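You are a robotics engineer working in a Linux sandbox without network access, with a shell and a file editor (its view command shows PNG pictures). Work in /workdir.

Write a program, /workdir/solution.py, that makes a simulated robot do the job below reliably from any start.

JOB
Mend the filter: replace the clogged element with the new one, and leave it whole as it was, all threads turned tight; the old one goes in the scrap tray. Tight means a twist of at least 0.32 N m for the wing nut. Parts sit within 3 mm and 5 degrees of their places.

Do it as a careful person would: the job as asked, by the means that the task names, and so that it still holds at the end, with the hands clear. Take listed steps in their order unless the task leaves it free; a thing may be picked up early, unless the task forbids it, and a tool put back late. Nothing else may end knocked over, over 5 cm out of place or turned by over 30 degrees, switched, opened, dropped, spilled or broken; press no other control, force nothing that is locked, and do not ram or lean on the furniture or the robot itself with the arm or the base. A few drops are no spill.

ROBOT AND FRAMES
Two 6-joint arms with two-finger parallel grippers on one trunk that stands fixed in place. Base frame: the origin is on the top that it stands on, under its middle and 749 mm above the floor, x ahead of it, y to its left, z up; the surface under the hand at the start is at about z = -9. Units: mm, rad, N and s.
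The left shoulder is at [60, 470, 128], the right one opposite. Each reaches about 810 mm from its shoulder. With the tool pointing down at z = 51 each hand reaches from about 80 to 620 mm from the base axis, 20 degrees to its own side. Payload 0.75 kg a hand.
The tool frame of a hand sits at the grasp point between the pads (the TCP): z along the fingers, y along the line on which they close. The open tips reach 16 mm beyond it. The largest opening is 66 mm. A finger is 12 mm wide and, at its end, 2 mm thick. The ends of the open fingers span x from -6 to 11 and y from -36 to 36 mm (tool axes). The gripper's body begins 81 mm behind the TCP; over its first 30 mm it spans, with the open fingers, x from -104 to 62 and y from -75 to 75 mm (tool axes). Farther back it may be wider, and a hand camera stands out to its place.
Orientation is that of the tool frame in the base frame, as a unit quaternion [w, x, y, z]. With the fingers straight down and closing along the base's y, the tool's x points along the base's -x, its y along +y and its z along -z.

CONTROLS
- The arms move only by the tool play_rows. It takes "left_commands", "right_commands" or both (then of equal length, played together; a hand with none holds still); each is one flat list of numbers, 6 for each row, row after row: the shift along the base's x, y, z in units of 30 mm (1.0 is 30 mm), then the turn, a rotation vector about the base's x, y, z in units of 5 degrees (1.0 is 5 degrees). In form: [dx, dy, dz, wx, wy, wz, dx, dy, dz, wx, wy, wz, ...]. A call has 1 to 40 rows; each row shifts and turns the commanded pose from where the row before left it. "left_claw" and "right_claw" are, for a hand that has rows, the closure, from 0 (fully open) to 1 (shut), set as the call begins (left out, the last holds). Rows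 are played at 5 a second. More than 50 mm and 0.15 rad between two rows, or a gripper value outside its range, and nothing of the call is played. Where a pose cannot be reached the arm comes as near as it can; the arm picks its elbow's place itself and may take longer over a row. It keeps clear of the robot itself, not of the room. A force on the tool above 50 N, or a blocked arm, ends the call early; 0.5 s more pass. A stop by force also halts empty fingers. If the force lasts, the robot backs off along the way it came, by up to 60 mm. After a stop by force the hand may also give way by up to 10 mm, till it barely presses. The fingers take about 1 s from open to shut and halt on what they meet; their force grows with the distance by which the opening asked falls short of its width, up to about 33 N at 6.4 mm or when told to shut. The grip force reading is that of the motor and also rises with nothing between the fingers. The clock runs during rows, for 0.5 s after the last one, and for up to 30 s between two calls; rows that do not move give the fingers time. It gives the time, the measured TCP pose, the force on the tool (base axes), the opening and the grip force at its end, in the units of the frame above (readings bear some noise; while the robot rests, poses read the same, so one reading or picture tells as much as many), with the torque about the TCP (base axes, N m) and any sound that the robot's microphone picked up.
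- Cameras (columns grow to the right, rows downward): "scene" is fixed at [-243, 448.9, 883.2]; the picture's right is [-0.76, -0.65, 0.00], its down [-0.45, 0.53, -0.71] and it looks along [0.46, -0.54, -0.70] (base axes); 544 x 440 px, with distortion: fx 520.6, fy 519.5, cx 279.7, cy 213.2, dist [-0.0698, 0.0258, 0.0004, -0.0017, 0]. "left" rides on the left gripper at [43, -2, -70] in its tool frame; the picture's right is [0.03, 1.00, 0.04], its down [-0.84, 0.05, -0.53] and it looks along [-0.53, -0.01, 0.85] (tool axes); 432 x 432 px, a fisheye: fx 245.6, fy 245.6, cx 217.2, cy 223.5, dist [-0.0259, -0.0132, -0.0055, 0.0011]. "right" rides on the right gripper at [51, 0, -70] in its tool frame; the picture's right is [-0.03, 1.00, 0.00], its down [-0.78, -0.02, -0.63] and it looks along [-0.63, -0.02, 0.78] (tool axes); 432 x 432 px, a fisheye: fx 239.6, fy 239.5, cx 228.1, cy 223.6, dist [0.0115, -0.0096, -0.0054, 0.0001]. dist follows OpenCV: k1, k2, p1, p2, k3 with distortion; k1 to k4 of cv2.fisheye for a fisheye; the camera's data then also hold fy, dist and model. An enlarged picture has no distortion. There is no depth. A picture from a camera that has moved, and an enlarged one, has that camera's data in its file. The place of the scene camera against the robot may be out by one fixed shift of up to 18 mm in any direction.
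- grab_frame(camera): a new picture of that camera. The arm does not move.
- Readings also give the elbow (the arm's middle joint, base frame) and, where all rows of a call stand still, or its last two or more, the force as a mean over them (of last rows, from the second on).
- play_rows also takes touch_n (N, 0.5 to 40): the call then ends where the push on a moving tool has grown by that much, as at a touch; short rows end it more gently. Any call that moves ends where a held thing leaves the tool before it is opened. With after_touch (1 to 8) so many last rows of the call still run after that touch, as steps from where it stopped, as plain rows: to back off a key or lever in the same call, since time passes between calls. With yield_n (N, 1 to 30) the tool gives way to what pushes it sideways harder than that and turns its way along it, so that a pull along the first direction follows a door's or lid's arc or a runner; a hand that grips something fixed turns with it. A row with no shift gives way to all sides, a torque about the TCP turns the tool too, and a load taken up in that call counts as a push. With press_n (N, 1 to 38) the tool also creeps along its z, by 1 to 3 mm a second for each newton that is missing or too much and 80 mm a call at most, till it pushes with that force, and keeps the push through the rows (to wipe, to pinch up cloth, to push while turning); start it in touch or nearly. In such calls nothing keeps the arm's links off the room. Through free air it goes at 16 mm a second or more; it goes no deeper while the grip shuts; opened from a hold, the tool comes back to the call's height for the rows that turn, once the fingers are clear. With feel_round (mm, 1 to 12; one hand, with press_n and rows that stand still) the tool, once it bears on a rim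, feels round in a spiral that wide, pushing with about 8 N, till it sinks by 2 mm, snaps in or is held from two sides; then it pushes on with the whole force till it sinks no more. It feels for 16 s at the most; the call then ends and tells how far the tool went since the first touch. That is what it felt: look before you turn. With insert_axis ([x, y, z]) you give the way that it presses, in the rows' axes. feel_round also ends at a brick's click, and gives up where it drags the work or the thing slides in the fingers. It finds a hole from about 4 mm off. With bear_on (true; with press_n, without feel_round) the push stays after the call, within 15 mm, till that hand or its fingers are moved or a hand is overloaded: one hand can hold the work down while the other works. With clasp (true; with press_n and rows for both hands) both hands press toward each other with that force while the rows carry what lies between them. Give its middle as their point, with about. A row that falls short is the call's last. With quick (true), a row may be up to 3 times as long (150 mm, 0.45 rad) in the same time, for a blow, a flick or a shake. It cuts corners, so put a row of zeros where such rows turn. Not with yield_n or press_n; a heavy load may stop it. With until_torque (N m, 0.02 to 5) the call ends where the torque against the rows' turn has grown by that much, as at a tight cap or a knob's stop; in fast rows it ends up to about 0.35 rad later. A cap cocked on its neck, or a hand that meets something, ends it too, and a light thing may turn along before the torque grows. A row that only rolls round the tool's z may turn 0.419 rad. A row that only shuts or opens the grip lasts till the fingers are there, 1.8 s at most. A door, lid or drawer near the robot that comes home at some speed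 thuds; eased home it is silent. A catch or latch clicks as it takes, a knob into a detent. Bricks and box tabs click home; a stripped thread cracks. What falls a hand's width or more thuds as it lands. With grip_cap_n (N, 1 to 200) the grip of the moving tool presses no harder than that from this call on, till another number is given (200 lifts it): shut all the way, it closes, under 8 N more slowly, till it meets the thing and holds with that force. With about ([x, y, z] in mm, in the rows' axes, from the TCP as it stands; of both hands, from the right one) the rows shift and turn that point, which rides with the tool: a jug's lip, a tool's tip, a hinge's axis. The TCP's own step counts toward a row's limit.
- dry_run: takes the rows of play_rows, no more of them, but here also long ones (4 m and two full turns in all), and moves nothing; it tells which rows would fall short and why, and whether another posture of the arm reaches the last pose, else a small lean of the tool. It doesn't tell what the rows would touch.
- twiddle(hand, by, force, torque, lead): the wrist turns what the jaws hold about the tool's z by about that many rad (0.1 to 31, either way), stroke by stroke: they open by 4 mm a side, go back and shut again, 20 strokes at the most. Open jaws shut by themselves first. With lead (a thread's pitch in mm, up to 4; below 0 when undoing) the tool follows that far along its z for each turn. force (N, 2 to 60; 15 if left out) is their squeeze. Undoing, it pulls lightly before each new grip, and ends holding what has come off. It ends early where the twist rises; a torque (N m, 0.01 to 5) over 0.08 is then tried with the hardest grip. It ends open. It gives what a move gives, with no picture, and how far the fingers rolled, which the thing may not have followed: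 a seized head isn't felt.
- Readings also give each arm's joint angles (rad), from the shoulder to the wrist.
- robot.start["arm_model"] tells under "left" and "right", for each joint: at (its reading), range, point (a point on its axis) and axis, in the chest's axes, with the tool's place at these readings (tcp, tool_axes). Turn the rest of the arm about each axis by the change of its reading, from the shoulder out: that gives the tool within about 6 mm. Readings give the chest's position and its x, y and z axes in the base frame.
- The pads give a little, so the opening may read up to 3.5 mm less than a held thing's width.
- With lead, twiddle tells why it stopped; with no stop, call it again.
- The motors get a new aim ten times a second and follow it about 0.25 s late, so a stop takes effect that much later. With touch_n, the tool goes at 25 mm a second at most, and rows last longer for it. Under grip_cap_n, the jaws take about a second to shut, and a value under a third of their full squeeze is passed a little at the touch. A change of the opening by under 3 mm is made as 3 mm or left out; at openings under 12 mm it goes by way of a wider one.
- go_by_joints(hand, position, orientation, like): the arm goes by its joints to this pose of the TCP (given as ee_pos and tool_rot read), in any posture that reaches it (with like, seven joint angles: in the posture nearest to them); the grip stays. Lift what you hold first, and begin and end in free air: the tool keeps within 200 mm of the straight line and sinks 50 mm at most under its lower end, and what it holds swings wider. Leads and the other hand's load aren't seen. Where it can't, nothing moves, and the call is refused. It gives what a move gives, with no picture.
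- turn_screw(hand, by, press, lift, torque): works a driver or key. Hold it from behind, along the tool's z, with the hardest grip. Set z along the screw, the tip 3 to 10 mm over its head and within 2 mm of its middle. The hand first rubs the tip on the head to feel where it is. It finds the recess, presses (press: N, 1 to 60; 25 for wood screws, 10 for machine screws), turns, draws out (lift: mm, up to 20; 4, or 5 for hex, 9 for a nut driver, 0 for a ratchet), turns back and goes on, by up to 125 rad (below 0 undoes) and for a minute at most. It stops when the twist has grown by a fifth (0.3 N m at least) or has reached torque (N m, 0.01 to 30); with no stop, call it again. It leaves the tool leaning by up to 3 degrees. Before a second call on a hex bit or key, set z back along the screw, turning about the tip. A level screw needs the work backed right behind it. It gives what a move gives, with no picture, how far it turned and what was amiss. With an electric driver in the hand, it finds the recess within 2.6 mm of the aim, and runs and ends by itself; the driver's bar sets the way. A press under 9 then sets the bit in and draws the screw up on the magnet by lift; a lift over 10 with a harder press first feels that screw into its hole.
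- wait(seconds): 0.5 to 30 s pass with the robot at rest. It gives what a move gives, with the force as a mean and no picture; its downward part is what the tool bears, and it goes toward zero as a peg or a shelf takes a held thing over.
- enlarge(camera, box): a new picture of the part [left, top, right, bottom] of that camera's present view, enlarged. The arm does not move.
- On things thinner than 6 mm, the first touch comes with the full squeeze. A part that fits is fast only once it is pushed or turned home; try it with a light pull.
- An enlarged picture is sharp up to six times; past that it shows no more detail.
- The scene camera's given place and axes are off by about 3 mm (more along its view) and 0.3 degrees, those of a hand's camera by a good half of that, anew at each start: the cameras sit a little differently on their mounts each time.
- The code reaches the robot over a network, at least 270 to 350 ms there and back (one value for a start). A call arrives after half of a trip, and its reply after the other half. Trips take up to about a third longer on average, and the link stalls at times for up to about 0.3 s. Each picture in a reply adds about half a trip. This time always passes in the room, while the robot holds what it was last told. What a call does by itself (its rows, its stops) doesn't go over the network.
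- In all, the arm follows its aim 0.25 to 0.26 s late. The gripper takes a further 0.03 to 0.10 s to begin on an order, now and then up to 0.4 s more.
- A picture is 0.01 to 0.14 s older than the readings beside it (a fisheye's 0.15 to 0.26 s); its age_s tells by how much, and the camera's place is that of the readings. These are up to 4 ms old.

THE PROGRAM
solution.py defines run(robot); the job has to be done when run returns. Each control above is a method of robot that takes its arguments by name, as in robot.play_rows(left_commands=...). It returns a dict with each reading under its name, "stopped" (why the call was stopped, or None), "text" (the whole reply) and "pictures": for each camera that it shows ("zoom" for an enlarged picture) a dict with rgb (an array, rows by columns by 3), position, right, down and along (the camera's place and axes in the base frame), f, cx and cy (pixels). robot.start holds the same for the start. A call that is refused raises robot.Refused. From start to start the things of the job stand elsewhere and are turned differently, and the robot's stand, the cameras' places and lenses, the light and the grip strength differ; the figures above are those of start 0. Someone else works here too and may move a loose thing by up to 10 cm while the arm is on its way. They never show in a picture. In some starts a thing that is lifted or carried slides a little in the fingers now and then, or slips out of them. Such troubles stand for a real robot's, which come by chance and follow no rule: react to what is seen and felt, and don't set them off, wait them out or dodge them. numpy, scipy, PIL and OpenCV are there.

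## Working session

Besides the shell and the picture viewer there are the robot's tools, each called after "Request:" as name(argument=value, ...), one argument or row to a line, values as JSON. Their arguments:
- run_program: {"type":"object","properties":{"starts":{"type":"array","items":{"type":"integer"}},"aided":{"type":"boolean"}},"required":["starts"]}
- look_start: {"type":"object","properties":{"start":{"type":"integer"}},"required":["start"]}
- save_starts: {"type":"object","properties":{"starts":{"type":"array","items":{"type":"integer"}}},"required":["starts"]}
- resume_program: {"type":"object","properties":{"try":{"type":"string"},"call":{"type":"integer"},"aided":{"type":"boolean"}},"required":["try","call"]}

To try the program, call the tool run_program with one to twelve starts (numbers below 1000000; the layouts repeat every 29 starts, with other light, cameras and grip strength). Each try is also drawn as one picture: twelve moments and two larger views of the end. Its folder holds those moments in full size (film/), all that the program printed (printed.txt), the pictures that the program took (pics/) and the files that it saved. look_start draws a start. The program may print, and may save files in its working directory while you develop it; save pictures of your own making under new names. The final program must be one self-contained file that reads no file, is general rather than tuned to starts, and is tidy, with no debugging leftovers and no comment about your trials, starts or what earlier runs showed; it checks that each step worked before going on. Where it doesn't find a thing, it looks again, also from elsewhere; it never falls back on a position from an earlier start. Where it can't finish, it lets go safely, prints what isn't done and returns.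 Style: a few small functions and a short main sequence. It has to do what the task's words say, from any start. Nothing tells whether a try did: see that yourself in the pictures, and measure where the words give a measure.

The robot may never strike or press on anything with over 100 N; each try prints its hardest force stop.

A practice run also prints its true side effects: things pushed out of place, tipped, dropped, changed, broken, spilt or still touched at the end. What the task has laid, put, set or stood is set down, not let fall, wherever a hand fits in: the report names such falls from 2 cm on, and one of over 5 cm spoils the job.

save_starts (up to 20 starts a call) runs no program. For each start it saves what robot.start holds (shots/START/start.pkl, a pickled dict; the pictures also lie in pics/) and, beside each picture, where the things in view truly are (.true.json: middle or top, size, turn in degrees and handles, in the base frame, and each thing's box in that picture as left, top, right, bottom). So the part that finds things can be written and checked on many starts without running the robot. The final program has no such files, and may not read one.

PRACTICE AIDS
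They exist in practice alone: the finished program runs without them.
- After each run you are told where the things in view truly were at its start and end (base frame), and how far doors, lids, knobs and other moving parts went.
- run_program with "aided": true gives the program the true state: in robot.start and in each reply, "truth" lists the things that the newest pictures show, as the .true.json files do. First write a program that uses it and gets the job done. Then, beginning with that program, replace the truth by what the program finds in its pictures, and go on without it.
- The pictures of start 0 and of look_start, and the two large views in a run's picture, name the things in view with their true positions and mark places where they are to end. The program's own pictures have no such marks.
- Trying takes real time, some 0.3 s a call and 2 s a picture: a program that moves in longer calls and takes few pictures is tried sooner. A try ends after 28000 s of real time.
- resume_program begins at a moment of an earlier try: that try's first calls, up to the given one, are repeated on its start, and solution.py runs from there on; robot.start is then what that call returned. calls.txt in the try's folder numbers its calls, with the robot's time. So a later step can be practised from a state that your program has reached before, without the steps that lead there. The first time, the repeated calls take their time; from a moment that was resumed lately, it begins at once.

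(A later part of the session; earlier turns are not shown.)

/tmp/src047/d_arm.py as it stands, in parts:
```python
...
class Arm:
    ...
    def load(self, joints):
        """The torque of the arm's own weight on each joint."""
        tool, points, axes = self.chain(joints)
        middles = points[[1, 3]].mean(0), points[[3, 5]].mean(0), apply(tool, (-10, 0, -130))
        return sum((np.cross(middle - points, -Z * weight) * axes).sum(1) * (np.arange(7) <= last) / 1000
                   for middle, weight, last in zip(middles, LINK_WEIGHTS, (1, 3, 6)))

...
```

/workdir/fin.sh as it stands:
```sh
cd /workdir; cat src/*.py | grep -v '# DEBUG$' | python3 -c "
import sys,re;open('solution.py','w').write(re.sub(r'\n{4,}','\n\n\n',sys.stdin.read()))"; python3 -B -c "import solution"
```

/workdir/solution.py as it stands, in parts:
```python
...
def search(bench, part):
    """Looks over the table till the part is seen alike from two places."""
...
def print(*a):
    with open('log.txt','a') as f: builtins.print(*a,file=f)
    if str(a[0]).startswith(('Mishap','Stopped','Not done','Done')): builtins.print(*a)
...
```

Request:
run_program(
  starts=[157,158,159,160,161,162,163,164,165,166,167,168],
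)

```text
start 157: the program ran to its end; ended at 1305 s after 711 calls; force stops 0; side effects: none; picture: runs/047_start157/film.png
truly, at the start (base frame, mm): new element middle [311.0, -330.0, 25.0], turned -67.0 degrees; sight ring middle [277.0, -138.0, 108.0], turned -89.0 degrees; filter cover middle [277.0, -138.0, 129.0], turned -89.0 degrees; wing nut middle [277.0, -138.0, 153.0], turned 149.0 degrees; clogged element middle [277.0, -138.0, 63.0], turned -89.0 degrees; scrap tray top [283.0, 131.0, -2.0], turned -98.0 degrees; diesel filter box middle [622.0, 398.0, 31.0], turned -60.0 degrees
truly, at the end (base frame, mm): new element middle [276.0, -137.0, 63.0], turned -40.0 degrees; sight ring middle [276.0, -137.0, 108.0], turned -89.0 degrees; filter cover middle [276.0, -137.0, 129.0], turned -88.0 degrees; wing nut middle [277.0, -138.0, 150.0], turned 43.0 degrees; clogged element middle [280.0, 138.0, 29.0], turned -99.0 degrees; scrap tray middle [283.0, 131.0, 11.0], turned -98.0 degrees
Done

start 158: the program ran to its end; ended at 1472 s after 775 calls; force stops 0; side effects: none; picture: runs/047_start158/film.png
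truly, at the start (base frame, mm): new element middle [299.0, -220.0, 29.0], turned 130.0 degrees; sight ring middle [277.0, -43.0, 108.0], turned -88.0 degrees; filter cover middle [277.0, -43.0, 128.0], turned -88.0 degrees; wing nut middle [277.0, -43.0, 149.0], turned 40.0 degrees; clogged element middle [277.0, -43.0, 66.0], turned -88.0 degrees; scrap tray top [316.0, 298.0, 4.0], turned -56.0 degrees; scrap tray middle [316.0, 298.0, 17.0], turned -56.0 degrees; leaflet middle [603.0, -31.0, 133.0], turned -92.0 degrees
truly, at the end (base frame, mm): new element middle [277.0, -42.0, 66.0], turned 144.0 degrees; sight ring middle [276.0, -43.0, 108.0], turned -95.0 degrees; filter cover middle [277.0, -42.0, 128.0], turned -89.0 degrees; wing nut middle [277.0, -43.0, 148.0], turned -19.0 degrees; clogged element middle [314.0, 295.0, 33.0], turned -56.0 degrees; scrap tray middle [316.0, 298.0, 17.0], turned -56.0 degrees
Done

start 159: the program ran to its end; ended at 1559 s after 820 calls; force stops 0; side effects: none; picture: runs/047_start159/film.png
truly, at the start (base frame, mm): new element middle [244.0, -76.0, 17.0], turned 110.0 degrees; sight ring middle [189.0, 35.0, 90.0], turned -88.0 degrees; filter cover middle [189.0, 35.0, 108.0], turned -88.0 degrees; wing nut middle [189.0, 35.0, 128.0], turned -121.0 degrees; clogged element middle [189.0, 35.0, 51.0], turned -88.0 degrees; scrap tray top [203.0, 288.0, -5.0], turned -91.0 degrees; leaflet middle [464.0, 159.0, 113.0], turned -73.0 degrees; scrap tray middle [203.0, 288.0, 8.0], turned -91.0 degrees; test oil bottle middle [533.0, -564.0, 98.0], turned -86.0 degrees
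truly, at the end (base frame, mm): new element middle [189.0, 34.0, 51.0], turned 132.0 degrees; sight ring middle [189.0, 35.0, 90.0], turned -88.0 degrees; filter cover middle [189.0, 35.0, 108.0], turned -86.0 degrees; wing nut middle [189.0, 35.0, 126.0], turned 151.0 degrees; clogged element middle [201.0, 288.0, 21.0], turned -67.0 degrees; scrap tray top [203.0, 288.0, -5.0], turned -91.0 degrees; scrap tray middle [203.0, 288.0, 8.0], turned -91.0 degrees; leaflet middle [464.0, 159.0, 113.0], turned -73.0 degrees; test oil bottle middle [533.0, -564.0, 98.0], turned -86.0 degrees
Done

start 160: the program ran to its end; ended at 1527 s after 791 calls; force stops 0; side effects: none; picture: runs/047_start160/film.png
truly, at the start (base frame, mm): new element middle [171.0, -258.0, 22.0], turned -16.0 degrees; sight ring middle [223.0, -97.0, 99.0], turned -87.0 degrees; filter cover middle [223.0, -97.0, 118.0], turned -87.0 degrees; wing nut middle [223.0, -97.0, 137.0], turned -87.0 degrees; clogged element middle [223.0, -97.0, 57.0], turned -87.0 degrees; scrap tray top [101.0, 195.0, -2.0], turned -124.0 degrees; diesel filter box middle [579.0, 442.0, 27.0], turned -109.0 degrees; diesel filter box middle [584.0, 588.0, 27.0], turned -86.0 degrees; leaflet middle [498.0, -178.0, 125.0], turned -69.0 degrees; test oil bottle middle [611.0, -702.0, 101.0], turned -111.0 degrees
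truly, at the end (base frame, mm): new element middle [224.0, -98.0, 57.0], turned -12.0 degrees; sight ring middle [224.0, -98.0, 99.0], turned -88.0 degrees; filter cover middle [223.0, -98.0, 118.0], turned -88.0 degrees; wing nut middle [223.0, -97.0, 137.0], turned 128.0 degrees; clogged element middle [100.0, 192.0, 26.0], turned -95.0 degrees; scrap tray top [101.0, 195.0, -2.0], turned -124.0 degrees; leaflet middle [498.0, -178.0, 125.0], turned -69.0 degrees; scrap tray middle [101.0, 195.0, 12.0], turned -124.0 degrees; diesel filter box middle [579.0, 442.0, 27.0], turned -109.0 degrees
Done

start 161: the program ran to its end; ended at 1567 s after 797 calls; force stops 0; side effects: none; picture: runs/047_start161/film.png
truly, at the start (base frame, mm): new element middle [155.0, -274.0, 28.0], turned -106.0 degrees; sight ring middle [235.0, -138.0, 108.0], turned -88.0 degrees; filter cover middle [235.0, -138.0, 128.0], turned -88.0 degrees; wing nut middle [235.0, -138.0, 148.0], turned -88.0 degrees; clogged element middle [235.0, -138.0, 65.0], turned -88.0 degrees; scrap tray top [209.0, 155.0, 3.0], turned -84.0 degrees; diesel filter box middle [577.0, 419.0, 34.0], turned -112.0 degrees; diesel filter box middle [581.0, 539.0, 34.0], turned -100.0 degrees; leaflet middle [492.0, -68.0, 123.0], turned -101.0 degrees
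truly, at the end (base frame, mm): new element middle [236.0, -138.0, 65.0], turned -108.0 degrees; sight ring middle [234.0, -139.0, 108.0], turned -104.0 degrees; filter cover middle [234.0, -138.0, 128.0], turned -106.0 degrees; wing nut middle [235.0, -138.0, 148.0], turned 152.0 degrees; clogged element middle [207.0, 158.0, 32.0], turned -57.0 degrees; scrap tray top [209.0, 155.0, 3.0], turned -84.0 degrees; scrap tray middle [209.0, 155.0, 16.0], turned -84.0 degrees; diesel filter box middle [577.0, 419.0, 34.0], turned -112.0 degrees; leaflet middle [492.0, -68.0, 123.0], turned -101.0 degrees
Done

start 162: the program ran to its end; ended at 1456 s after 773 calls; force stops 0; side effects: none; picture: runs/047_start162/film.png
truly, at the start (base frame, mm): new element middle [219.0, -194.0, 18.0], turned -108.0 degrees; sight ring middle [210.0, -57.0, 93.0], turned -96.0 degrees; filter cover middle [210.0, -57.0, 113.0], turned -96.0 degrees; wing nut middle [210.0, -57.0, 133.0], turned -134.0 degrees; clogged element middle [210.0, -57.0, 53.0], turned -96.0 degrees; scrap tray top [175.0, 248.0, -6.0], turned -107.0 degrees; leaflet middle [453.0, 21.0, 121.0], turned -89.0 degrees; scrap tray middle [175.0, 248.0, 7.0], turned -107.0 degrees
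truly, at the end (base frame, mm): new element middle [211.0, -58.0, 53.0], turned -75.0 degrees; sight ring middle [211.0, -57.0, 93.0], turned -96.0 degrees; filter cover middle [210.0, -56.0, 113.0], turned -97.0 degrees; wing nut middle [210.0, -57.0, 131.0], turned 148.0 degrees; clogged element middle [176.0, 248.0, 22.0], turned -85.0 degrees; scrap tray top [175.0, 248.0, -6.0], turned -107.0 degrees; scrap tray middle [175.0, 248.0, 7.0], turned -107.0 degrees
Done

start 163: the program ran to its end; ended at 1486 s after 772 calls; force stops 0; side effects: none; picture: runs/047_start163/film.png
truly, at the start (base frame, mm): new element middle [175.0, -47.0, 22.0], turned 113.0 degrees; sight ring middle [299.0, -42.0, 94.0], turned -86.0 degrees; filter cover middle [299.0, -42.0, 113.0], turned -86.0 degrees; wing nut middle [299.0, -42.0, 131.0], turned -86.0 degrees; clogged element middle [299.0, -42.0, 55.0], turned -86.0 degrees; scrap tray top [233.0, 169.0, -1.0], turned -113.0 degrees; scrap tray middle [233.0, 169.0, 11.0], turned -113.0 degrees; leaflet middle [532.0, -123.0, 122.0], turned -68.0 degrees
truly, at the end (base frame, mm): new element middle [299.0, -41.0, 55.0], turned 99.0 degrees; sight ring middle [298.0, -42.0, 94.0], turned -86.0 degrees; filter cover middle [299.0, -42.0, 113.0], turned -87.0 degrees; wing nut middle [299.0, -42.0, 131.0], turned 125.0 degrees; clogged element middle [234.0, 167.0, 26.0], turned -81.0 degrees; scrap tray top [233.0, 169.0, -1.0], turned -113.0 degrees; scrap tray middle [233.0, 169.0, 11.0], turned -113.0 degrees; leaflet middle [532.0, -123.0, 122.0], turned -68.0 degrees
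Done

start 164: the program ran to its end; ended at 1466 s after 779 calls; force stops 0; side effects: none; picture: runs/047_start164/film.png
truly, at the start (base frame, mm): new element middle [245.0, -329.0, 22.0], turned -55.0 degrees; sight ring middle [247.0, -91.0, 97.0], turned -84.0 degrees; filter cover middle [247.0, -91.0, 117.0], turned -84.0 degrees; wing nut middle [247.0, -91.0, 138.0], turned 127.0 degrees; clogged element middle [247.0, -91.0, 57.0], turned -84.0 degrees; scrap tray top [111.0, 179.0, -3.0], turned -90.0 degrees; diesel filter box middle [515.0, 603.0, 28.0], turned -57.0 degrees; leaflet middle [535.0, -169.0, 128.0], turned -99.0 degrees; diesel filter box middle [583.0, 456.0, 28.0], turned -62.0 degrees
truly, at the end (base frame, mm): new element middle [248.0, -90.0, 57.0], turned -29.0 degrees; sight ring middle [248.0, -90.0, 97.0], turned -80.0 degrees; filter cover middle [246.0, -91.0, 117.0], turned -86.0 degrees; wing nut middle [247.0, -91.0, 135.0], turned -178.0 degrees; clogged element middle [111.0, 179.0, 26.0], turned -92.0 degrees; scrap tray top [111.0, 179.0, -3.0], turned -90.0 degrees; scrap tray middle [111.0, 179.0, 10.0], turned -90.0 degrees; leaflet middle [535.0, -169.0, 128.0], turned -99.0 degrees
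Done

start 165: the program ran to its end; ended at 1463 s after 759 calls; force stops 0; side effects: none; picture: runs/047_start165/film.png
truly, at the start (base frame, mm): new element middle [197.0, -210.0, 24.0], turned -122.0 degrees; sight ring middle [285.0, -118.0, 102.0], turned -95.0 degrees; filter cover middle [285.0, -118.0, 122.0], turned -95.0 degrees; wing nut middle [285.0, -118.0, 142.0], turned 108.0 degrees; clogged element middle [285.0, -118.0, 60.0], turned -95.0 degrees; scrap tray top [234.0, 207.0, 0.0], turned -99.0 degrees; leaflet middle [534.0, -176.0, 138.0], turned -80.0 degrees; scrap tray middle [234.0, 207.0, 14.0], turned -99.0 degrees
truly, at the end (base frame, mm): new element middle [286.0, -118.0, 60.0], turned -173.0 degrees; sight ring middle [286.0, -118.0, 102.0], turned -95.0 degrees; filter cover middle [285.0, -118.0, 122.0], turned -95.0 degrees; wing nut middle [285.0, -118.0, 141.0], turned 145.0 degrees; clogged element middle [233.0, 204.0, 29.0], turned -62.0 degrees; scrap tray top [235.0, 206.0, 0.0], turned -99.0 degrees; scrap tray middle [235.0, 206.0, 14.0], turned -99.0 degrees; leaflet middle [534.0, -176.0, 138.0], turned -80.0 degrees
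Done

start 166: the program ran to its end; ended at 1432 s after 743 calls; force stops 0; side effects: none; picture: runs/047_start166/film.png
truly, at the start (base frame, mm): new element middle [58.0, -207.0, 30.0], turned 41.0 degrees; sight ring middle [227.0, -140.0, 112.0], turned -94.0 degrees; filter cover middle [227.0, -140.0, 133.0], turned -94.0 degrees; wing nut middle [227.0, -140.0, 153.0], turned -94.0 degrees; clogged element middle [227.0, -140.0, 67.0], turned -94.0 degrees; scrap tray top [272.0, 182.0, 3.0], turned -82.0 degrees; leaflet middle [475.0, -211.0, 128.0], turned -95.0 degrees; scrap tray middle [272.0, 182.0, 18.0], turned -82.0 degrees; diesel filter box middle [614.0, 514.0, 31.0], turned -94.0 degrees
truly, at the end (base frame, mm): new element middle [228.0, -139.0, 67.0], turned -4.0 degrees; sight ring middle [228.0, -139.0, 112.0], turned -135.0 degrees; filter cover middle [228.0, -139.0, 133.0], turned -138.0 degrees; wing nut middle [227.0, -140.0, 153.0], turned 152.0 degrees; clogged element middle [272.0, 181.0, 34.0], turned -50.0 degrees; scrap tray top [272.0, 182.0, 3.0], turned -82.0 degrees; leaflet middle [475.0, -211.0, 128.0], turned -95.0 degrees; scrap tray middle [272.0, 182.0, 18.0], turned -82.0 degrees
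Done

start 167: the program ran to its end; ended at 1541 s after 816 calls; force stops 0; side effects: none; picture: runs/047_start167/film.png
truly, at the start (base frame, mm): new element middle [222.0, -291.0, 22.0], turned -98.0 degrees; sight ring middle [251.0, -5.0, 105.0], turned -88.0 degrees; filter cover middle [251.0, -5.0, 127.0], turned -88.0 degrees; wing nut middle [251.0, -5.0, 148.0], turned -100.0 degrees; clogged element middle [251.0, -5.0, 61.0], turned -88.0 degrees; scrap tray top [317.0, 303.0, -5.0], turned -58.0 degrees; leaflet middle [531.0, -93.0, 129.0], turned -91.0 degrees; scrap tray middle [317.0, 303.0, 8.0], turned -58.0 degrees
truly, at the end (base frame, mm): new element middle [250.0, -6.0, 61.0], turned -79.0 degrees; sight ring middle [251.0, -6.0, 105.0], turned -88.0 degrees; filter cover middle [250.0, -6.0, 127.0], turned -87.0 degrees; wing nut middle [251.0, -5.0, 147.0], turned -72.0 degrees; clogged element middle [315.0, 304.0, 26.0], turned -53.0 degrees; scrap tray middle [318.0, 302.0, 8.0], turned -58.0 degrees
Done

start 168: the program ran to its end; ended at 2017 s after 1022 calls; force stops 0; side effects: none; picture: runs/047_start168/film.png
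truly, at the start (base frame, mm): new element middle [262.0, -177.0, 21.0], turned -172.0 degrees; sight ring middle [299.0, 35.0, 94.0], turned -88.0 degrees; filter cover middle [299.0, 35.0, 113.0], turned -88.0 degrees; wing nut middle [299.0, 35.0, 133.0], turned 107.0 degrees; clogged element middle [299.0, 35.0, 55.0], turned -88.0 degrees; scrap tray top [312.0, 255.0, -2.0], turned -92.0 degrees; scrap tray middle [312.0, 255.0, 13.0], turned -92.0 degrees; leaflet middle [580.0, 114.0, 128.0], turned -102.0 degrees
truly, at the end (base frame, mm): new element middle [301.0, 35.0, 55.0], turned -174.0 degrees; sight ring middle [300.0, 36.0, 94.0], turned -89.0 degrees; filter cover middle [300.0, 35.0, 113.0], turned -90.0 degrees; wing nut middle [299.0, 35.0, 131.0], turned 57.0 degrees; clogged element middle [308.0, 253.0, 25.0], turned -69.0 degrees; scrap tray top [312.0, 255.0, -2.0], turned -92.0 degrees; scrap tray middle [312.0, 255.0, 13.0], turned -92.0 degrees
Mishap: stopped in row 9 (right hand): the held thing left the tool; the commanded pose is now the measured one
Done
```

```bash
cd /workdir; grep -A70 'left the tool' runs/047_start168/log.txt | grep -E 'see.*new el|plan' | cut -c1-110 | head -40; ls runs/047_start168/film | head -20
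```

```text
    see42 new element 0.21 d [ 0.6 -1.  -3.2] seat [ 0.6 -1.  -3.2] tilt [-0.3 -0.8] hand [ -1.    0.3 168.4]
    see43 new element 0.66 d [-2.8  8.1 -1. ] seat [ -44.5 -204.5  -34.8] tilt [ 0.  -1.3] hand [-99.3 150.3 3
    see44 new element~90 0.04 d [5.3 0.7 1.2] seat [ -39.1 -203.8  -33.6] tilt [0.1 0.1] hand [-157.6  205.8  
    see45 new element~90 0.20 d [ 0.1 21.4  0.2] seat [-296.5  -76.3  -33.5] tilt [0.2 0.1] hand [ -5.8 449.6 
    see46 new element~90 0.19 d [  7.5 -16.7  -1.5] seat [-139.1  -29.3  -35.3] tilt [-0.4 -0.2] hand [-164.3 
    see47 new element~90 0.08 d [-11.8 -11.   -0. ] seat [ -58.4 -218.6  -33.8] tilt [-0.3 -0.1] hand [-133.4 
    see48 new element~90 0.14 d [-22.5   0.4   0.2] seat [  70.8 -717.3  -33.6] tilt [-0.1  0. ] hand [  18.8 
    see49 new element~90 0.07 d [-19.5  -4.6  -0.4] seat [ -66.1 -722.2  -34.1] tilt [0. 0.] hand [ 137.9 -221
    see50 new element~90 0.12 d [  8.5 -13.8  -0.4] seat [-308.1 -146.4  -34.1] tilt [0. 0.] hand [ 41.  396. 
    see51 new element 0.24 d [ 6.4 12.2  0.3] seat [-305.3  -65.4  -33.4] tilt [0.3 0.2] hand [ -4.1 463.4 333
    see52 new element 0.94 d [ 1.5  2.7 -0.4] seat [ -45.1 -204.9  -34.2] tilt [ 0.3 -0.1] hand [-181.5   -5.5
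    see53 new element 0.94 d [-0.2 -0.2 -0.6] seat [ -45.3 -205.1  -34.8] tilt [0.3 0. ] hand [-260.9   -2.   
plan new element right lean 0.24 cost 0.24 [ 256.5 -172.3   -4.2] [301.6  32.6  30. ]
    see54 new element 0.98 d [ 2.   0.5 -0. ] seat [ -43.1 -204.5  -34.2] tilt [-0.  -0.1] hand [ 26.4  -3.4 1
    see55 new element 0.95 d [-0.1 -0.  -0.1] seat [ -43.2 -204.5  -34.3] tilt [0.1 0.2] hand [20.2  1.  77.7]
    see56 new element 0.87 d [  0.2  -0.1 -18.7] seat [  0.    0.9 109.1] tilt [-0.3 -0.2] hand [16.1 -0.2 65.
    see57 new element 0.77 d [-0.2 -0.6 -0. ] seat [1.  0.8 0. ] tilt [0.  0.2] hand [16.7 -0.3 65.2]
    see58 new element 0.87 d [-0.   0.2  0.2] seat [0.7 0.4 0.1] tilt [0.3 0.2] hand [22.9 -0.4 96.3]
plan sight ring left lean 0.00 cost 0.00 [148.9  58.4  -4.8] [301.6  32.6  84.4]
plan cover left lean 0.00 cost 0.00 [  9.9 189.5  -3.4] [301.6  32.6 108.7]
plan wing nut left lean 0.00 cost 0.08 [121.2 171.1  -5.1] [301.6  32.6 128.1]
plan wing nut left lean 0.00 cost 0.00 [301.6  32.6 130.9] [301.6  32.6 120.6]
00_0s.png
01_49s.png
02_98s.png
03_177s.png
04_286s.png
05_458s.png
06_742s.png
07_904s.png
08_1119s.png
09_1376s.png
10_1694s.png
11_2017s.png
```

```bash
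cd /workdir; python3 - <<'E'
import cv2,glob,numpy as np
ims=[]
for r,k in (('041_start138',0),('041_start138',-1),('047_start167',-1)):
    im=cv2.imread(sorted(glob.glob(f'runs/{r}/film/*.png'))[k]);h,w=im.shape[:2]
    cx,cy=int(w*(168-36)/248),int(h*108/200)
    ims.append(cv2.resize(im[cy-35:cy+35,cx-30:cx+30],None,fx=5,fy=5,interpolation=cv2.INTER_CUBIC))
cv2.imwrite('v/m.png',np.hstack(ims))
E
```

```text
(no output)
```

View /workdir/v/m.png

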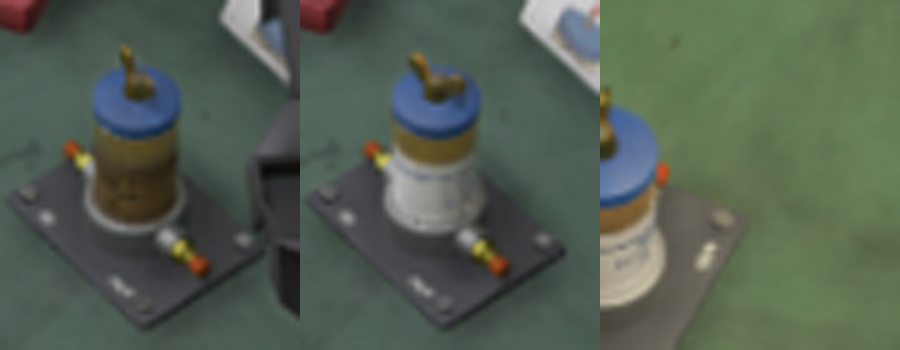

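```bash
cd /workdir; cat > tools/lint.py <<'E'
import ast,builtins,re
s=open('/workdir/solution.py').read();t=ast.parse(s)
defs=set();uses=set();attrs=set()
for n in ast.walk(t):
    if isinstance(n,ast.Name): (uses if isinstance(n.ctx,ast.Load) else defs).add(n.id)
    elif isinstance(n,(ast.FunctionDef,ast.ClassDef)): defs.add(n.name)
    elif isinstance(n,ast.arg): defs.add(n.arg)
    elif isinstance(n,ast.alias): defs.add(n.asname or n.name)
    elif isinstance(n,ast.ExceptHandler) and n.name: defs.add(n.name)
    elif isinstance(n,ast.Attribute) and isinstance(n.ctx,ast.Load): attrs.add(n.attr)
print('undefined',uses-defs-set(dir(builtins)));print('unused',defs-uses-attrs)
print([l for l in s.split('\n') if len(l)>120 or re.search(r'print\(|DEBUG|open\(|dbg',l)])
E
sh fin.sh; python3 tools/lint.py; cp solution.py /tmp/final_candidate4.py
```

```text
undefined set()
unused {'__init__', '_', 'run'}
['            print(f"Mishap: {trouble}")', '        print(f"Stopped: {trouble}")', '    print("Not done: " + "; ".join(step[0] for step in to_do) if to_do else "Done")']
```

Request:
run_program(
  starts=[169,170,171,172,173,174,175,176,177,178,179,180],
)

```text
start 169: the program ran to its end; ended at 1620 s after 847 calls; force stops 0; side effects: none; picture: runs/048_start169/film.png
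truly, at the start (base frame, mm): new element middle [138.0, -176.0, 22.0], turned 126.0 degrees; sight ring middle [265.0, 16.0, 103.0], turned -88.0 degrees; filter cover middle [265.0, 16.0, 124.0], turned -88.0 degrees; wing nut middle [265.0, 16.0, 144.0], turned -88.0 degrees; clogged element middle [265.0, 16.0, 59.0], turned -88.0 degrees; scrap tray top [390.0, 350.0, -4.0], turned -68.0 degrees; leaflet middle [465.0, -8.0, 116.0], turned -84.0 degrees; scrap tray middle [390.0, 350.0, 9.0], turned -68.0 degrees
truly, at the end (base frame, mm): new element middle [265.0, 17.0, 59.0], turned 118.0 degrees; sight ring middle [264.0, 17.0, 103.0], turned -88.0 degrees; filter cover middle [264.0, 18.0, 124.0], turned -97.0 degrees; wing nut middle [265.0, 16.0, 144.0], turned -160.0 degrees; clogged element middle [385.0, 350.0, 26.0], turned -42.0 degrees; scrap tray top [390.0, 350.0, -4.0], turned -68.0 degrees; scrap tray middle [390.0, 350.0, 9.0], turned -68.0 degrees
Mishap: the cover is not where it was expected
Done

start 170: the program ran to its end; ended at 1489 s after 770 calls; force stops 0; side effects: none; picture: runs/048_start170/film.png
truly, at the start (base frame, mm): new element middle [168.0, -352.0, 26.0], turned -116.0 degrees; sight ring middle [225.0, -166.0, 110.0], turned -97.0 degrees; filter cover middle [225.0, -166.0, 131.0], turned -97.0 degrees; wing nut middle [225.0, -166.0, 152.0], turned -97.0 degrees; clogged element middle [225.0, -166.0, 64.0], turned -97.0 degrees; scrap tray top [145.0, 119.0, -2.0], turned -94.0 degrees; leaflet middle [449.0, -177.0, 138.0], turned -107.0 degrees
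truly, at the end (base frame, mm): new element middle [225.0, -165.0, 64.0], turned -103.0 degrees; sight ring middle [225.0, -165.0, 110.0], turned -97.0 degrees; filter cover middle [226.0, -165.0, 131.0], turned -94.0 degrees; wing nut middle [225.0, -166.0, 152.0], turned 147.0 degrees; clogged element middle [142.0, 130.0, 29.0], turned -69.0 degrees; scrap tray top [145.0, 119.0, -2.0], turned -94.0 degrees; leaflet middle [478.0, -196.0, 138.0], turned -99.0 degrees; scrap tray middle [145.0, 119.0, 11.0], turned -94.0 degrees
Done

start 171: the program ran to its end; ended at 1657 s after 862 calls; force stops 0; side effects: none; picture: runs/048_start171/film.png
truly, at the start (base frame, mm): new element middle [223.0, -323.0, 24.0], turned -64.0 degrees; sight ring middle [175.0, -5.0, 101.0], turned -83.0 degrees; filter cover middle [175.0, -5.0, 120.0], turned -83.0 degrees; wing nut middle [175.0, -5.0, 140.0], turned -83.0 degrees; clogged element middle [175.0, -5.0, 60.0], turned -83.0 degrees; scrap tray top [189.0, 279.0, 0.0], turned -47.0 degrees; leaflet middle [416.0, -91.0, 137.0], turned -69.0 degrees; scrap tray middle [189.0, 279.0, 14.0], turned -47.0 degrees
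truly, at the end (base frame, mm): new element middle [174.0, -4.0, 60.0], turned -30.0 degrees; sight ring middle [175.0, -6.0, 101.0], turned -83.0 degrees; filter cover middle [174.0, -5.0, 120.0], turned -83.0 degrees; wing nut middle [175.0, -5.0, 139.0], turned -54.0 degrees; clogged element middle [187.0, 280.0, 28.0], turned -62.0 degrees; scrap tray top [189.0, 279.0, 0.0], turned -47.0 degrees; scrap tray middle [189.0, 279.0, 14.0], turned -47.0 degrees; leaflet middle [416.0, -91.0, 137.0], turned -69.0 degrees; diesel filter box middle [462.0, 543.0, 31.0], turned -60.0 degrees
Done

start 172: the program ran to its end; ended at 1668 s after 860 calls; force stops 0; side effects: none; picture: runs/048_start172/film.png
truly, at the start (base frame, mm): new element middle [270.0, -130.0, 29.0], turned 159.0 degrees; sight ring middle [278.0, 27.0, 108.0], turned -87.0 degrees; filter cover middle [278.0, 27.0, 129.0], turned -87.0 degrees; wing nut middle [278.0, 27.0, 150.0], turned -2.0 degrees; clogged element middle [278.0, 27.0, 66.0], turned -87.0 degrees; scrap tray top [317.0, 260.0, 3.0], turned -71.0 degrees; scrap tray middle [317.0, 260.0, 16.0], turned -71.0 degrees; leaflet middle [558.0, 182.0, 124.0], turned -96.0 degrees
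truly, at the end (base frame, mm): new element middle [277.0, 27.0, 66.0], turned 168.0 degrees; sight ring middle [278.0, 26.0, 108.0], turned -99.0 degrees; filter cover middle [277.0, 27.0, 129.0], turned -88.0 degrees; wing nut middle [278.0, 27.0, 148.0], turned -118.0 degrees; clogged element middle [315.0, 260.0, 33.0], turned -63.0 degrees; scrap tray top [317.0, 260.0, 3.0], turned -71.0 degrees; scrap tray middle [317.0, 260.0, 16.0], turned -71.0 degrees; leaflet middle [558.0, 182.0, 124.0], turned -96.0 degrees
Mishap: the sight ring is not where it was expected
Done

start 173: the program ran to its end; ended at 1710 s after 888 calls; force stops 0; side effects: none; picture: runs/048_start173/film.png
truly, at the start (base frame, mm): new element middle [233.0, -32.0, 21.0], turned 75.0 degrees; sight ring middle [317.0, 29.0, 94.0], turned -89.0 degrees; filter cover middle [317.0, 29.0, 113.0], turned -89.0 degrees; wing nut middle [317.0, 29.0, 131.0], turned -89.0 degrees; clogged element middle [317.0, 29.0, 54.0], turned -89.0 degrees; scrap tray top [164.0, 268.0, -3.0], turned -119.0 degrees; leaflet middle [519.0, -3.0, 136.0], turned -97.0 degrees; scrap tray middle [164.0, 268.0, 10.0], turned -119.0 degrees
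truly, at the end (base frame, mm): new element middle [317.0, 30.0, 54.0], turned 80.0 degrees; sight ring middle [318.0, 29.0, 94.0], turned -89.0 degrees; filter cover middle [317.0, 30.0, 113.0], turned -83.0 degrees; wing nut middle [317.0, 29.0, 131.0], turned -169.0 degrees; clogged element middle [164.0, 268.0, 24.0], turned -94.0 degrees; scrap tray top [164.0, 268.0, -3.0], turned -119.0 degrees; scrap tray middle [164.0, 268.0, 10.0], turned -119.0 degrees
Mishap: the cover is not where it was expected
Done

start 174: the program ran to its end; ended at 1377 s after 710 calls; force stops 0; side effects: none; picture: runs/048_start174/film.png
truly, at the start (base frame, mm): new element middle [213.0, -194.0, 21.0], turned -160.0 degrees; sight ring middle [311.0, -165.0, 104.0], turned -86.0 degrees; filter cover middle [311.0, -165.0, 125.0], turned -86.0 degrees; wing nut middle [311.0, -165.0, 148.0], turned 155.0 degrees; clogged element middle [311.0, -165.0, 59.0], turned -86.0 degrees; scrap tray top [182.0, 94.0, -5.0], turned -56.0 degrees; diesel filter box middle [606.0, 526.0, 26.0], turned -118.0 degrees; diesel filter box middle [623.0, 417.0, 26.0], turned -98.0 degrees
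truly, at the end (base frame, mm): new element middle [310.0, -163.0, 59.0], turned -148.0 degrees; sight ring middle [311.0, -164.0, 104.0], turned -88.0 degrees; filter cover middle [311.0, -165.0, 125.0], turned -84.0 degrees; wing nut middle [311.0, -165.0, 145.0], turned 173.0 degrees; clogged element middle [186.0, 101.0, 25.0], turned -60.0 degrees; scrap tray top [182.0, 94.0, -5.0], turned -56.0 degrees; scrap tray middle [182.0, 94.0, 8.0], turned -56.0 degrees
Done

start 175: the program ran to its end; ended at 1398 s after 742 calls; force stops 0; side effects: none; picture: runs/048_start175/film.png
truly, at the start (base frame, mm): new element middle [421.0, -239.0, 27.0], turned -70.0 degrees; sight ring middle [333.0, -55.0, 107.0], turned -87.0 degrees; filter cover middle [333.0, -55.0, 128.0], turned -87.0 degrees; wing nut middle [333.0, -55.0, 150.0], turned 118.0 degrees; clogged element middle [333.0, -55.0, 64.0], turned -87.0 degrees; scrap tray top [200.0, 102.0, 1.0], turned -61.0 degrees; scrap tray middle [200.0, 102.0, 14.0], turned -61.0 degrees; leaflet middle [613.0, 57.0, 136.0], turned -73.0 degrees
truly, at the end (base frame, mm): new element middle [333.0, -55.0, 64.0], turned -46.0 degrees; sight ring middle [333.0, -55.0, 107.0], turned -86.0 degrees; filter cover middle [332.0, -56.0, 128.0], turned -87.0 degrees; wing nut middle [333.0, -55.0, 147.0], turned 112.0 degrees; clogged element middle [195.0, 110.0, 31.0], turned -68.0 degrees; scrap tray top [200.0, 102.0, 1.0], turned -61.0 degrees; scrap tray middle [200.0, 102.0, 14.0], turned -61.0 degrees
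Mishap: the wing nut is not where it was expected
Done

start 176: the program ran to its end; ended at 1584 s after 837 calls; force stops 0; side effects: none; picture: runs/048_start176/film.png
truly, at the start (base frame, mm): new element middle [353.0, -245.0, 26.0], turned -103.0 degrees; sight ring middle [302.0, -66.0, 107.0], turned -89.0 degrees; filter cover middle [302.0, -66.0, 128.0], turned -89.0 degrees; wing nut middle [302.0, -66.0, 150.0], turned -176.0 degrees; clogged element middle [302.0, -66.0, 63.0], turned -89.0 degrees; scrap tray top [356.0, 195.0, -1.0], turned -75.0 degrees; diesel filter box middle [610.0, 613.0, 28.0], turned -89.0 degrees; diesel filter box middle [661.0, 490.0, 28.0], turned -59.0 degrees; scrap tray middle [356.0, 195.0, 12.0], turned -75.0 degrees; leaflet middle [610.0, -15.0, 123.0], turned -94.0 degrees
truly, at the end (base frame, mm): new element middle [303.0, -65.0, 63.0], turned -88.0 degrees; sight ring middle [303.0, -65.0, 107.0], turned -84.0 degrees; filter cover middle [303.0, -66.0, 128.0], turned -93.0 degrees; wing nut middle [302.0, -66.0, 148.0], turned 54.0 degrees; clogged element middle [359.0, 197.0, 29.0], turned -65.0 degrees; scrap tray middle [357.0, 193.0, 12.0], turned -75.0 degrees
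Done

start 177: the program ran to its end; ended at 1454 s after 768 calls; force stops 0; side effects: none; picture: runs/048_start177/film.png
truly, at the start (base frame, mm): new element middle [210.0, -313.0, 23.0], turned 144.0 degrees; sight ring middle [210.0, -156.0, 103.0], turned -92.0 degrees; filter cover middle [210.0, -156.0, 123.0], turned -92.0 degrees; wing nut middle [210.0, -156.0, 144.0], turned -154.0 degrees; clogged element middle [210.0, -156.0, 60.0], turned -92.0 degrees; scrap tray top [80.0, 187.0, -2.0], turned -110.0 degrees; leaflet middle [463.0, -226.0, 126.0], turned -91.0 degrees; diesel filter box middle [556.0, 482.0, 30.0], turned -108.0 degrees; diesel filter box middle [575.0, 381.0, 30.0], turned -149.0 degrees; test oil bottle middle [550.0, -783.0, 107.0], turned -104.0 degrees
truly, at the end (base frame, mm): new element middle [211.0, -155.0, 60.0], turned 162.0 degrees; sight ring middle [211.0, -155.0, 103.0], turned -92.0 degrees; filter cover middle [211.0, -156.0, 123.0], turned -91.0 degrees; wing nut middle [210.0, -156.0, 143.0], turned 171.0 degrees; clogged element middle [72.0, 180.0, 27.0], turned -78.0 degrees; scrap tray top [80.0, 187.0, -2.0], turned -110.0 degrees; leaflet middle [463.0, -226.0, 126.0], turned -91.0 degrees; scrap tray middle [80.0, 187.0, 11.0], turned -110.0 degrees; diesel filter box middle [575.0, 381.0, 30.0], turned -149.0 degrees; diesel filter box middle [556.0, 482.0, 30.0], turned -108.0 degrees
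Done

start 178: the program ran to its end; ended at 1403 s after 747 calls; force stops 0; side effects: none; picture: runs/048_start178/film.png
truly, at the start (base frame, mm): new element middle [189.0, -196.0, 27.0], turned 116.0 degrees; sight ring middle [274.0, -62.0, 108.0], turned -94.0 degrees; filter cover middle [274.0, -62.0, 129.0], turned -94.0 degrees; wing nut middle [274.0, -62.0, 152.0], turned 161.0 degrees; clogged element middle [274.0, -62.0, 64.0], turned -94.0 degrees; scrap tray top [261.0, 171.0, 1.0], turned -64.0 degrees; scrap tray middle [261.0, 171.0, 15.0], turned -64.0 degrees; leaflet middle [529.0, -57.0, 133.0], turned -88.0 degrees
truly, at the end (base frame, mm): new element middle [275.0, -60.0, 64.0], turned 114.0 degrees; sight ring middle [275.0, -61.0, 108.0], turned -95.0 degrees; filter cover middle [275.0, -60.0, 129.0], turned -94.0 degrees; wing nut middle [274.0, -62.0, 150.0], turned 116.0 degrees; clogged element middle [258.0, 169.0, 31.0], turned -83.0 degrees; scrap tray top [261.0, 171.0, 1.0], turned -64.0 degrees; scrap tray middle [261.0, 171.0, 15.0], turned -64.0 degrees
Done

start 179: the program ran to its end; ended at 1377 s after 727 calls; force stops 0; side effects: none; picture: runs/048_start179/film.png
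truly, at the start (base frame, mm): new element middle [191.0, -138.0, 26.0], turned -136.0 degrees; sight ring middle [262.0, 0.0, 104.0], turned -95.0 degrees; filter cover middle [262.0, 0.0, 124.0], turned -95.0 degrees; wing nut middle [262.0, 0.0, 144.0], turned 165.0 degrees; clogged element middle [262.0, 0.0, 62.0], turned -95.0 degrees; scrap tray top [190.0, 220.0, 1.0], turned -114.0 degrees; scrap tray middle [190.0, 220.0, 14.0], turned -114.0 degrees; leaflet middle [506.0, 7.0, 122.0], turned -81.0 degrees
truly, at the end (base frame, mm): new element middle [263.0, 0.0, 62.0], turned -138.0 degrees; sight ring middle [263.0, -1.0, 104.0], turned -95.0 degrees; filter cover middle [261.0, 1.0, 124.0], turned -76.0 degrees; wing nut middle [262.0, 0.0, 143.0], turned 133.0 degrees; clogged element middle [192.0, 223.0, 30.0], turned -89.0 degrees; scrap tray top [191.0, 219.0, 1.0], turned -114.0 degrees; scrap tray middle [191.0, 219.0, 14.0], turned -114.0 degrees; test oil bottle middle [580.0, -547.0, 109.0], turned -119.0 degrees
Done

start 180: the program ran to its end; ended at 1405 s after 751 calls; force stops 0; side effects: none; picture: runs/048_start180/film.png
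truly, at the start (base frame, mm): new element middle [40.0, -254.0, 19.0], turned -120.0 degrees; sight ring middle [214.0, -70.0, 95.0], turned -93.0 degrees; filter cover middle [214.0, -70.0, 114.0], turned -93.0 degrees; wing nut middle [214.0, -70.0, 135.0], turned 59.0 degrees; clogged element middle [214.0, -70.0, 54.0], turned -93.0 degrees; scrap tray top [145.0, 239.0, -6.0], turned -95.0 degrees; leaflet middle [488.0, -79.0, 127.0], turned -95.0 degrees; scrap tray middle [145.0, 239.0, 7.0], turned -95.0 degrees
truly, at the end (base frame, mm): new element middle [215.0, -70.0, 54.0], turned -146.0 degrees; sight ring middle [214.0, -70.0, 95.0], turned -93.0 degrees; filter cover middle [214.0, -70.0, 114.0], turned -85.0 degrees; wing nut middle [214.0, -70.0, 133.0], turned -119.0 degrees; clogged element middle [141.0, 234.0, 23.0], turned -86.0 degrees; scrap tray top [145.0, 239.0, -6.0], turned -95.0 degrees; scrap tray middle [145.0, 239.0, 7.0], turned -95.0 degrees; leaflet middle [488.0, -79.0, 127.0], turned -95.0 degrees
Done
```

View /workdir/runs/048_start170/film.png

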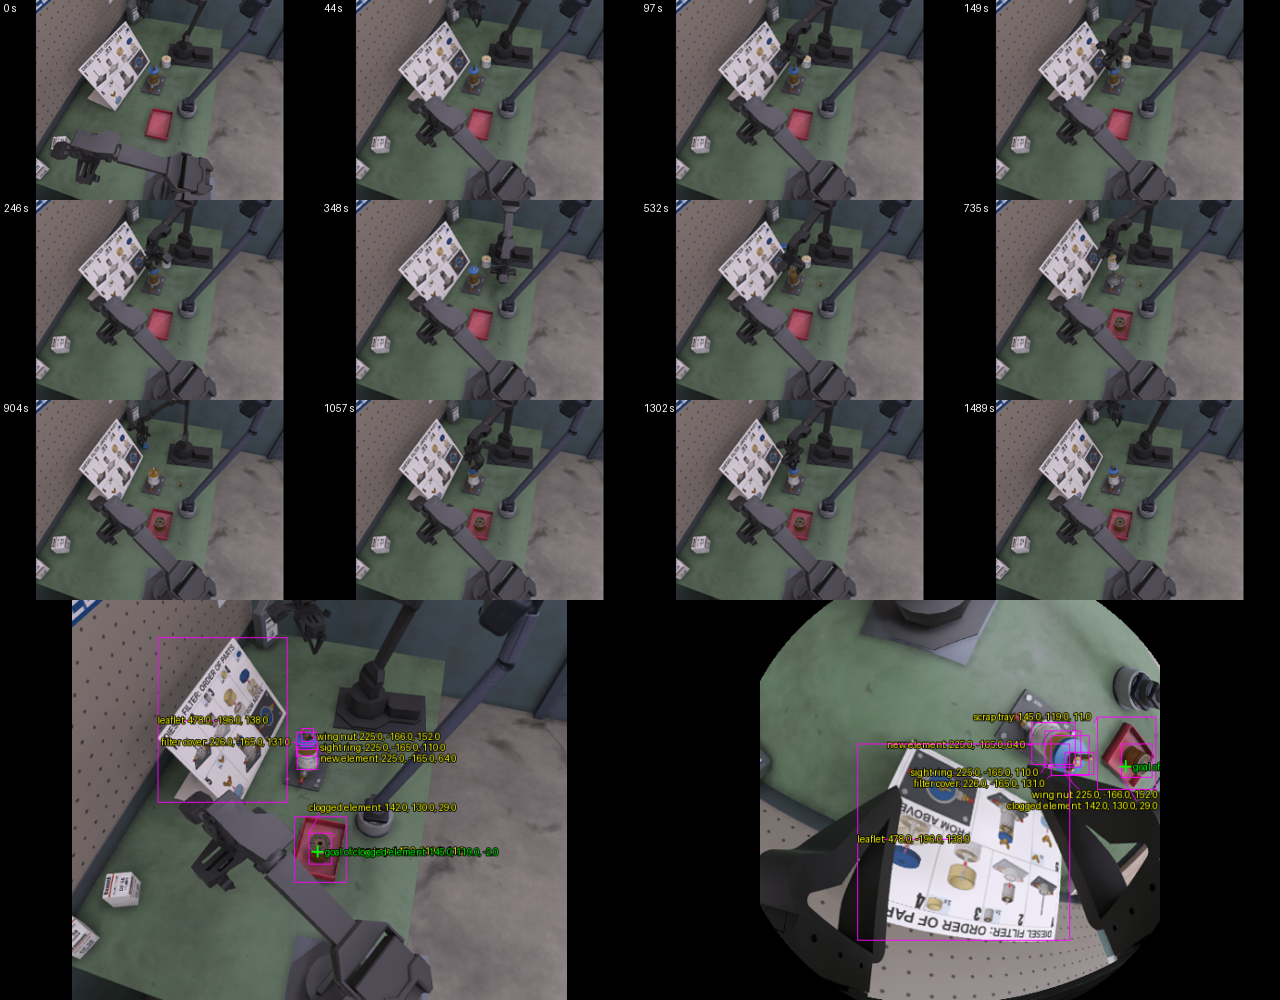

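```bash
cd /workdir; head -c 900 runs/048_start170/calls.txt; ls runs/048_start170/pics | head -60 | tr '\n' ' '; python3 -c "
import json
for c in ['scene','right','left']:
  for t in json.load(open(f'shots/25/pics/000_{c}.true.json'))['things']:
    if t['name']=='leaflet': print(t)"
```

```text
1 0.9 s go_by_joints
2 1.9 s go_by_joints
3 4.8 s play_rows
4 5.1 s enlarge
5 9.0 s play_rows
6 9.3 s enlarge
7 19.1 s play_rows
8 19.5 s enlarge
9 22.1 s play_rows
10 22.5 s enlarge
11 25.1 s play_rows
12 25.5 s enlarge
13 28.4 s play_rows
14 28.7 s enlarge
15 31.1 s play_rows
16 31.5 s enlarge
17 34.2 s play_rows
18 34.6 s enlarge
19 36.5 s play_rows
20 43.6 s play_rows
21 47.0 s play_rows
22 47.4 s enlarge
23 50.6 s play_rows
24 50.9 s enlarge
25 54.2 s play_rows
26 54.5 s enlarge
27 57.7 s play_rows
28 58.1 s enlarge
29 60.5 s play_rows
30 60.8 s enlarge
31 63.9 s play_rows
32 64.2 s enlarge
33 66.1 s play_rows
34 69.8 s play_rows
35 75.2 s play_rows
36 75.5 s grab_frame
37 77.3 s play_rows
38 77.7 s grab_frame
39 78.8 s enlarge
40 82.9 s play_rows
41 83.3 s enlarge
42 87.4 s play_rows
43 88.4 s go_by_joints
44 89.8 s play_rows
45 90.2 s grab_frame
46 96.7 s play_rows
47 97.8 s go_by000_left.json 000_left.png 000_right.json 000_right.png 000_scene.json 000_scene.png 004_zoom.json 004_zoom.png 007_zoom.json 007_zoom.png 010_zoom.json 010_zoom.png 012_zoom.json 012_zoom.png 015_zoom.json 015_zoom.png 017_zoom.json 017_zoom.png 020_zoom.json 020_zoom.png 022_zoom.json 022_zoom.png 028_zoom.json 028_zoom.png 031_zoom.json 031_zoom.png 033_zoom.json 033_zoom.png 036_zoom.json 036_zoom.png 038_zoom.json 038_zoom.png 041_zoom.json 041_zoom.png 047_left.json 047_left.png 049_right.json 049_right.png 050_zoom.json 050_zoom.png 053_zoom.json 053_zoom.png 058_right.json 058_right.png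 065_zoom.json 065_zoom.png 076_zoom.json 076_zoom.png 085_zoom.json 085_zoom.png 095_zoom.json 095_zoom.png 105_zoom.json 105_zoom.png 115_zoom.json 115_zoom.png 125_zoom.json 125_zoom.png 133_zoom.json 133_zoom.png {'name': 'leaflet', 'centre': [449.0, -177.0, 138.0], 'size': [453.0, 208.0, 286.0], 'yaw': -107.0, 'tilt': 0, 'foot_top_z': [-6.0, 281.0], 'box': [159, 92, 334, 275]}
{'name': 'leaflet', 'centre': [449.0, -177.0, 138.0], 'size': [453.0, 208.0, 286.0], 'yaw': -107.0, 'tilt': 0, 'foot_top_z': [-6.0, 281.0], 'box': [232, 72, 455, 325]}
{'name': 'leaflet', 'centre': [449.0, -177.0, 138.0], 'size': [453.0, 208.0, 286.0], 'yaw': -107.0, 'tilt': 0, 'foot_top_z': [-6.0, 281.0], 'box': [-36, 109, 51, 273]}
```

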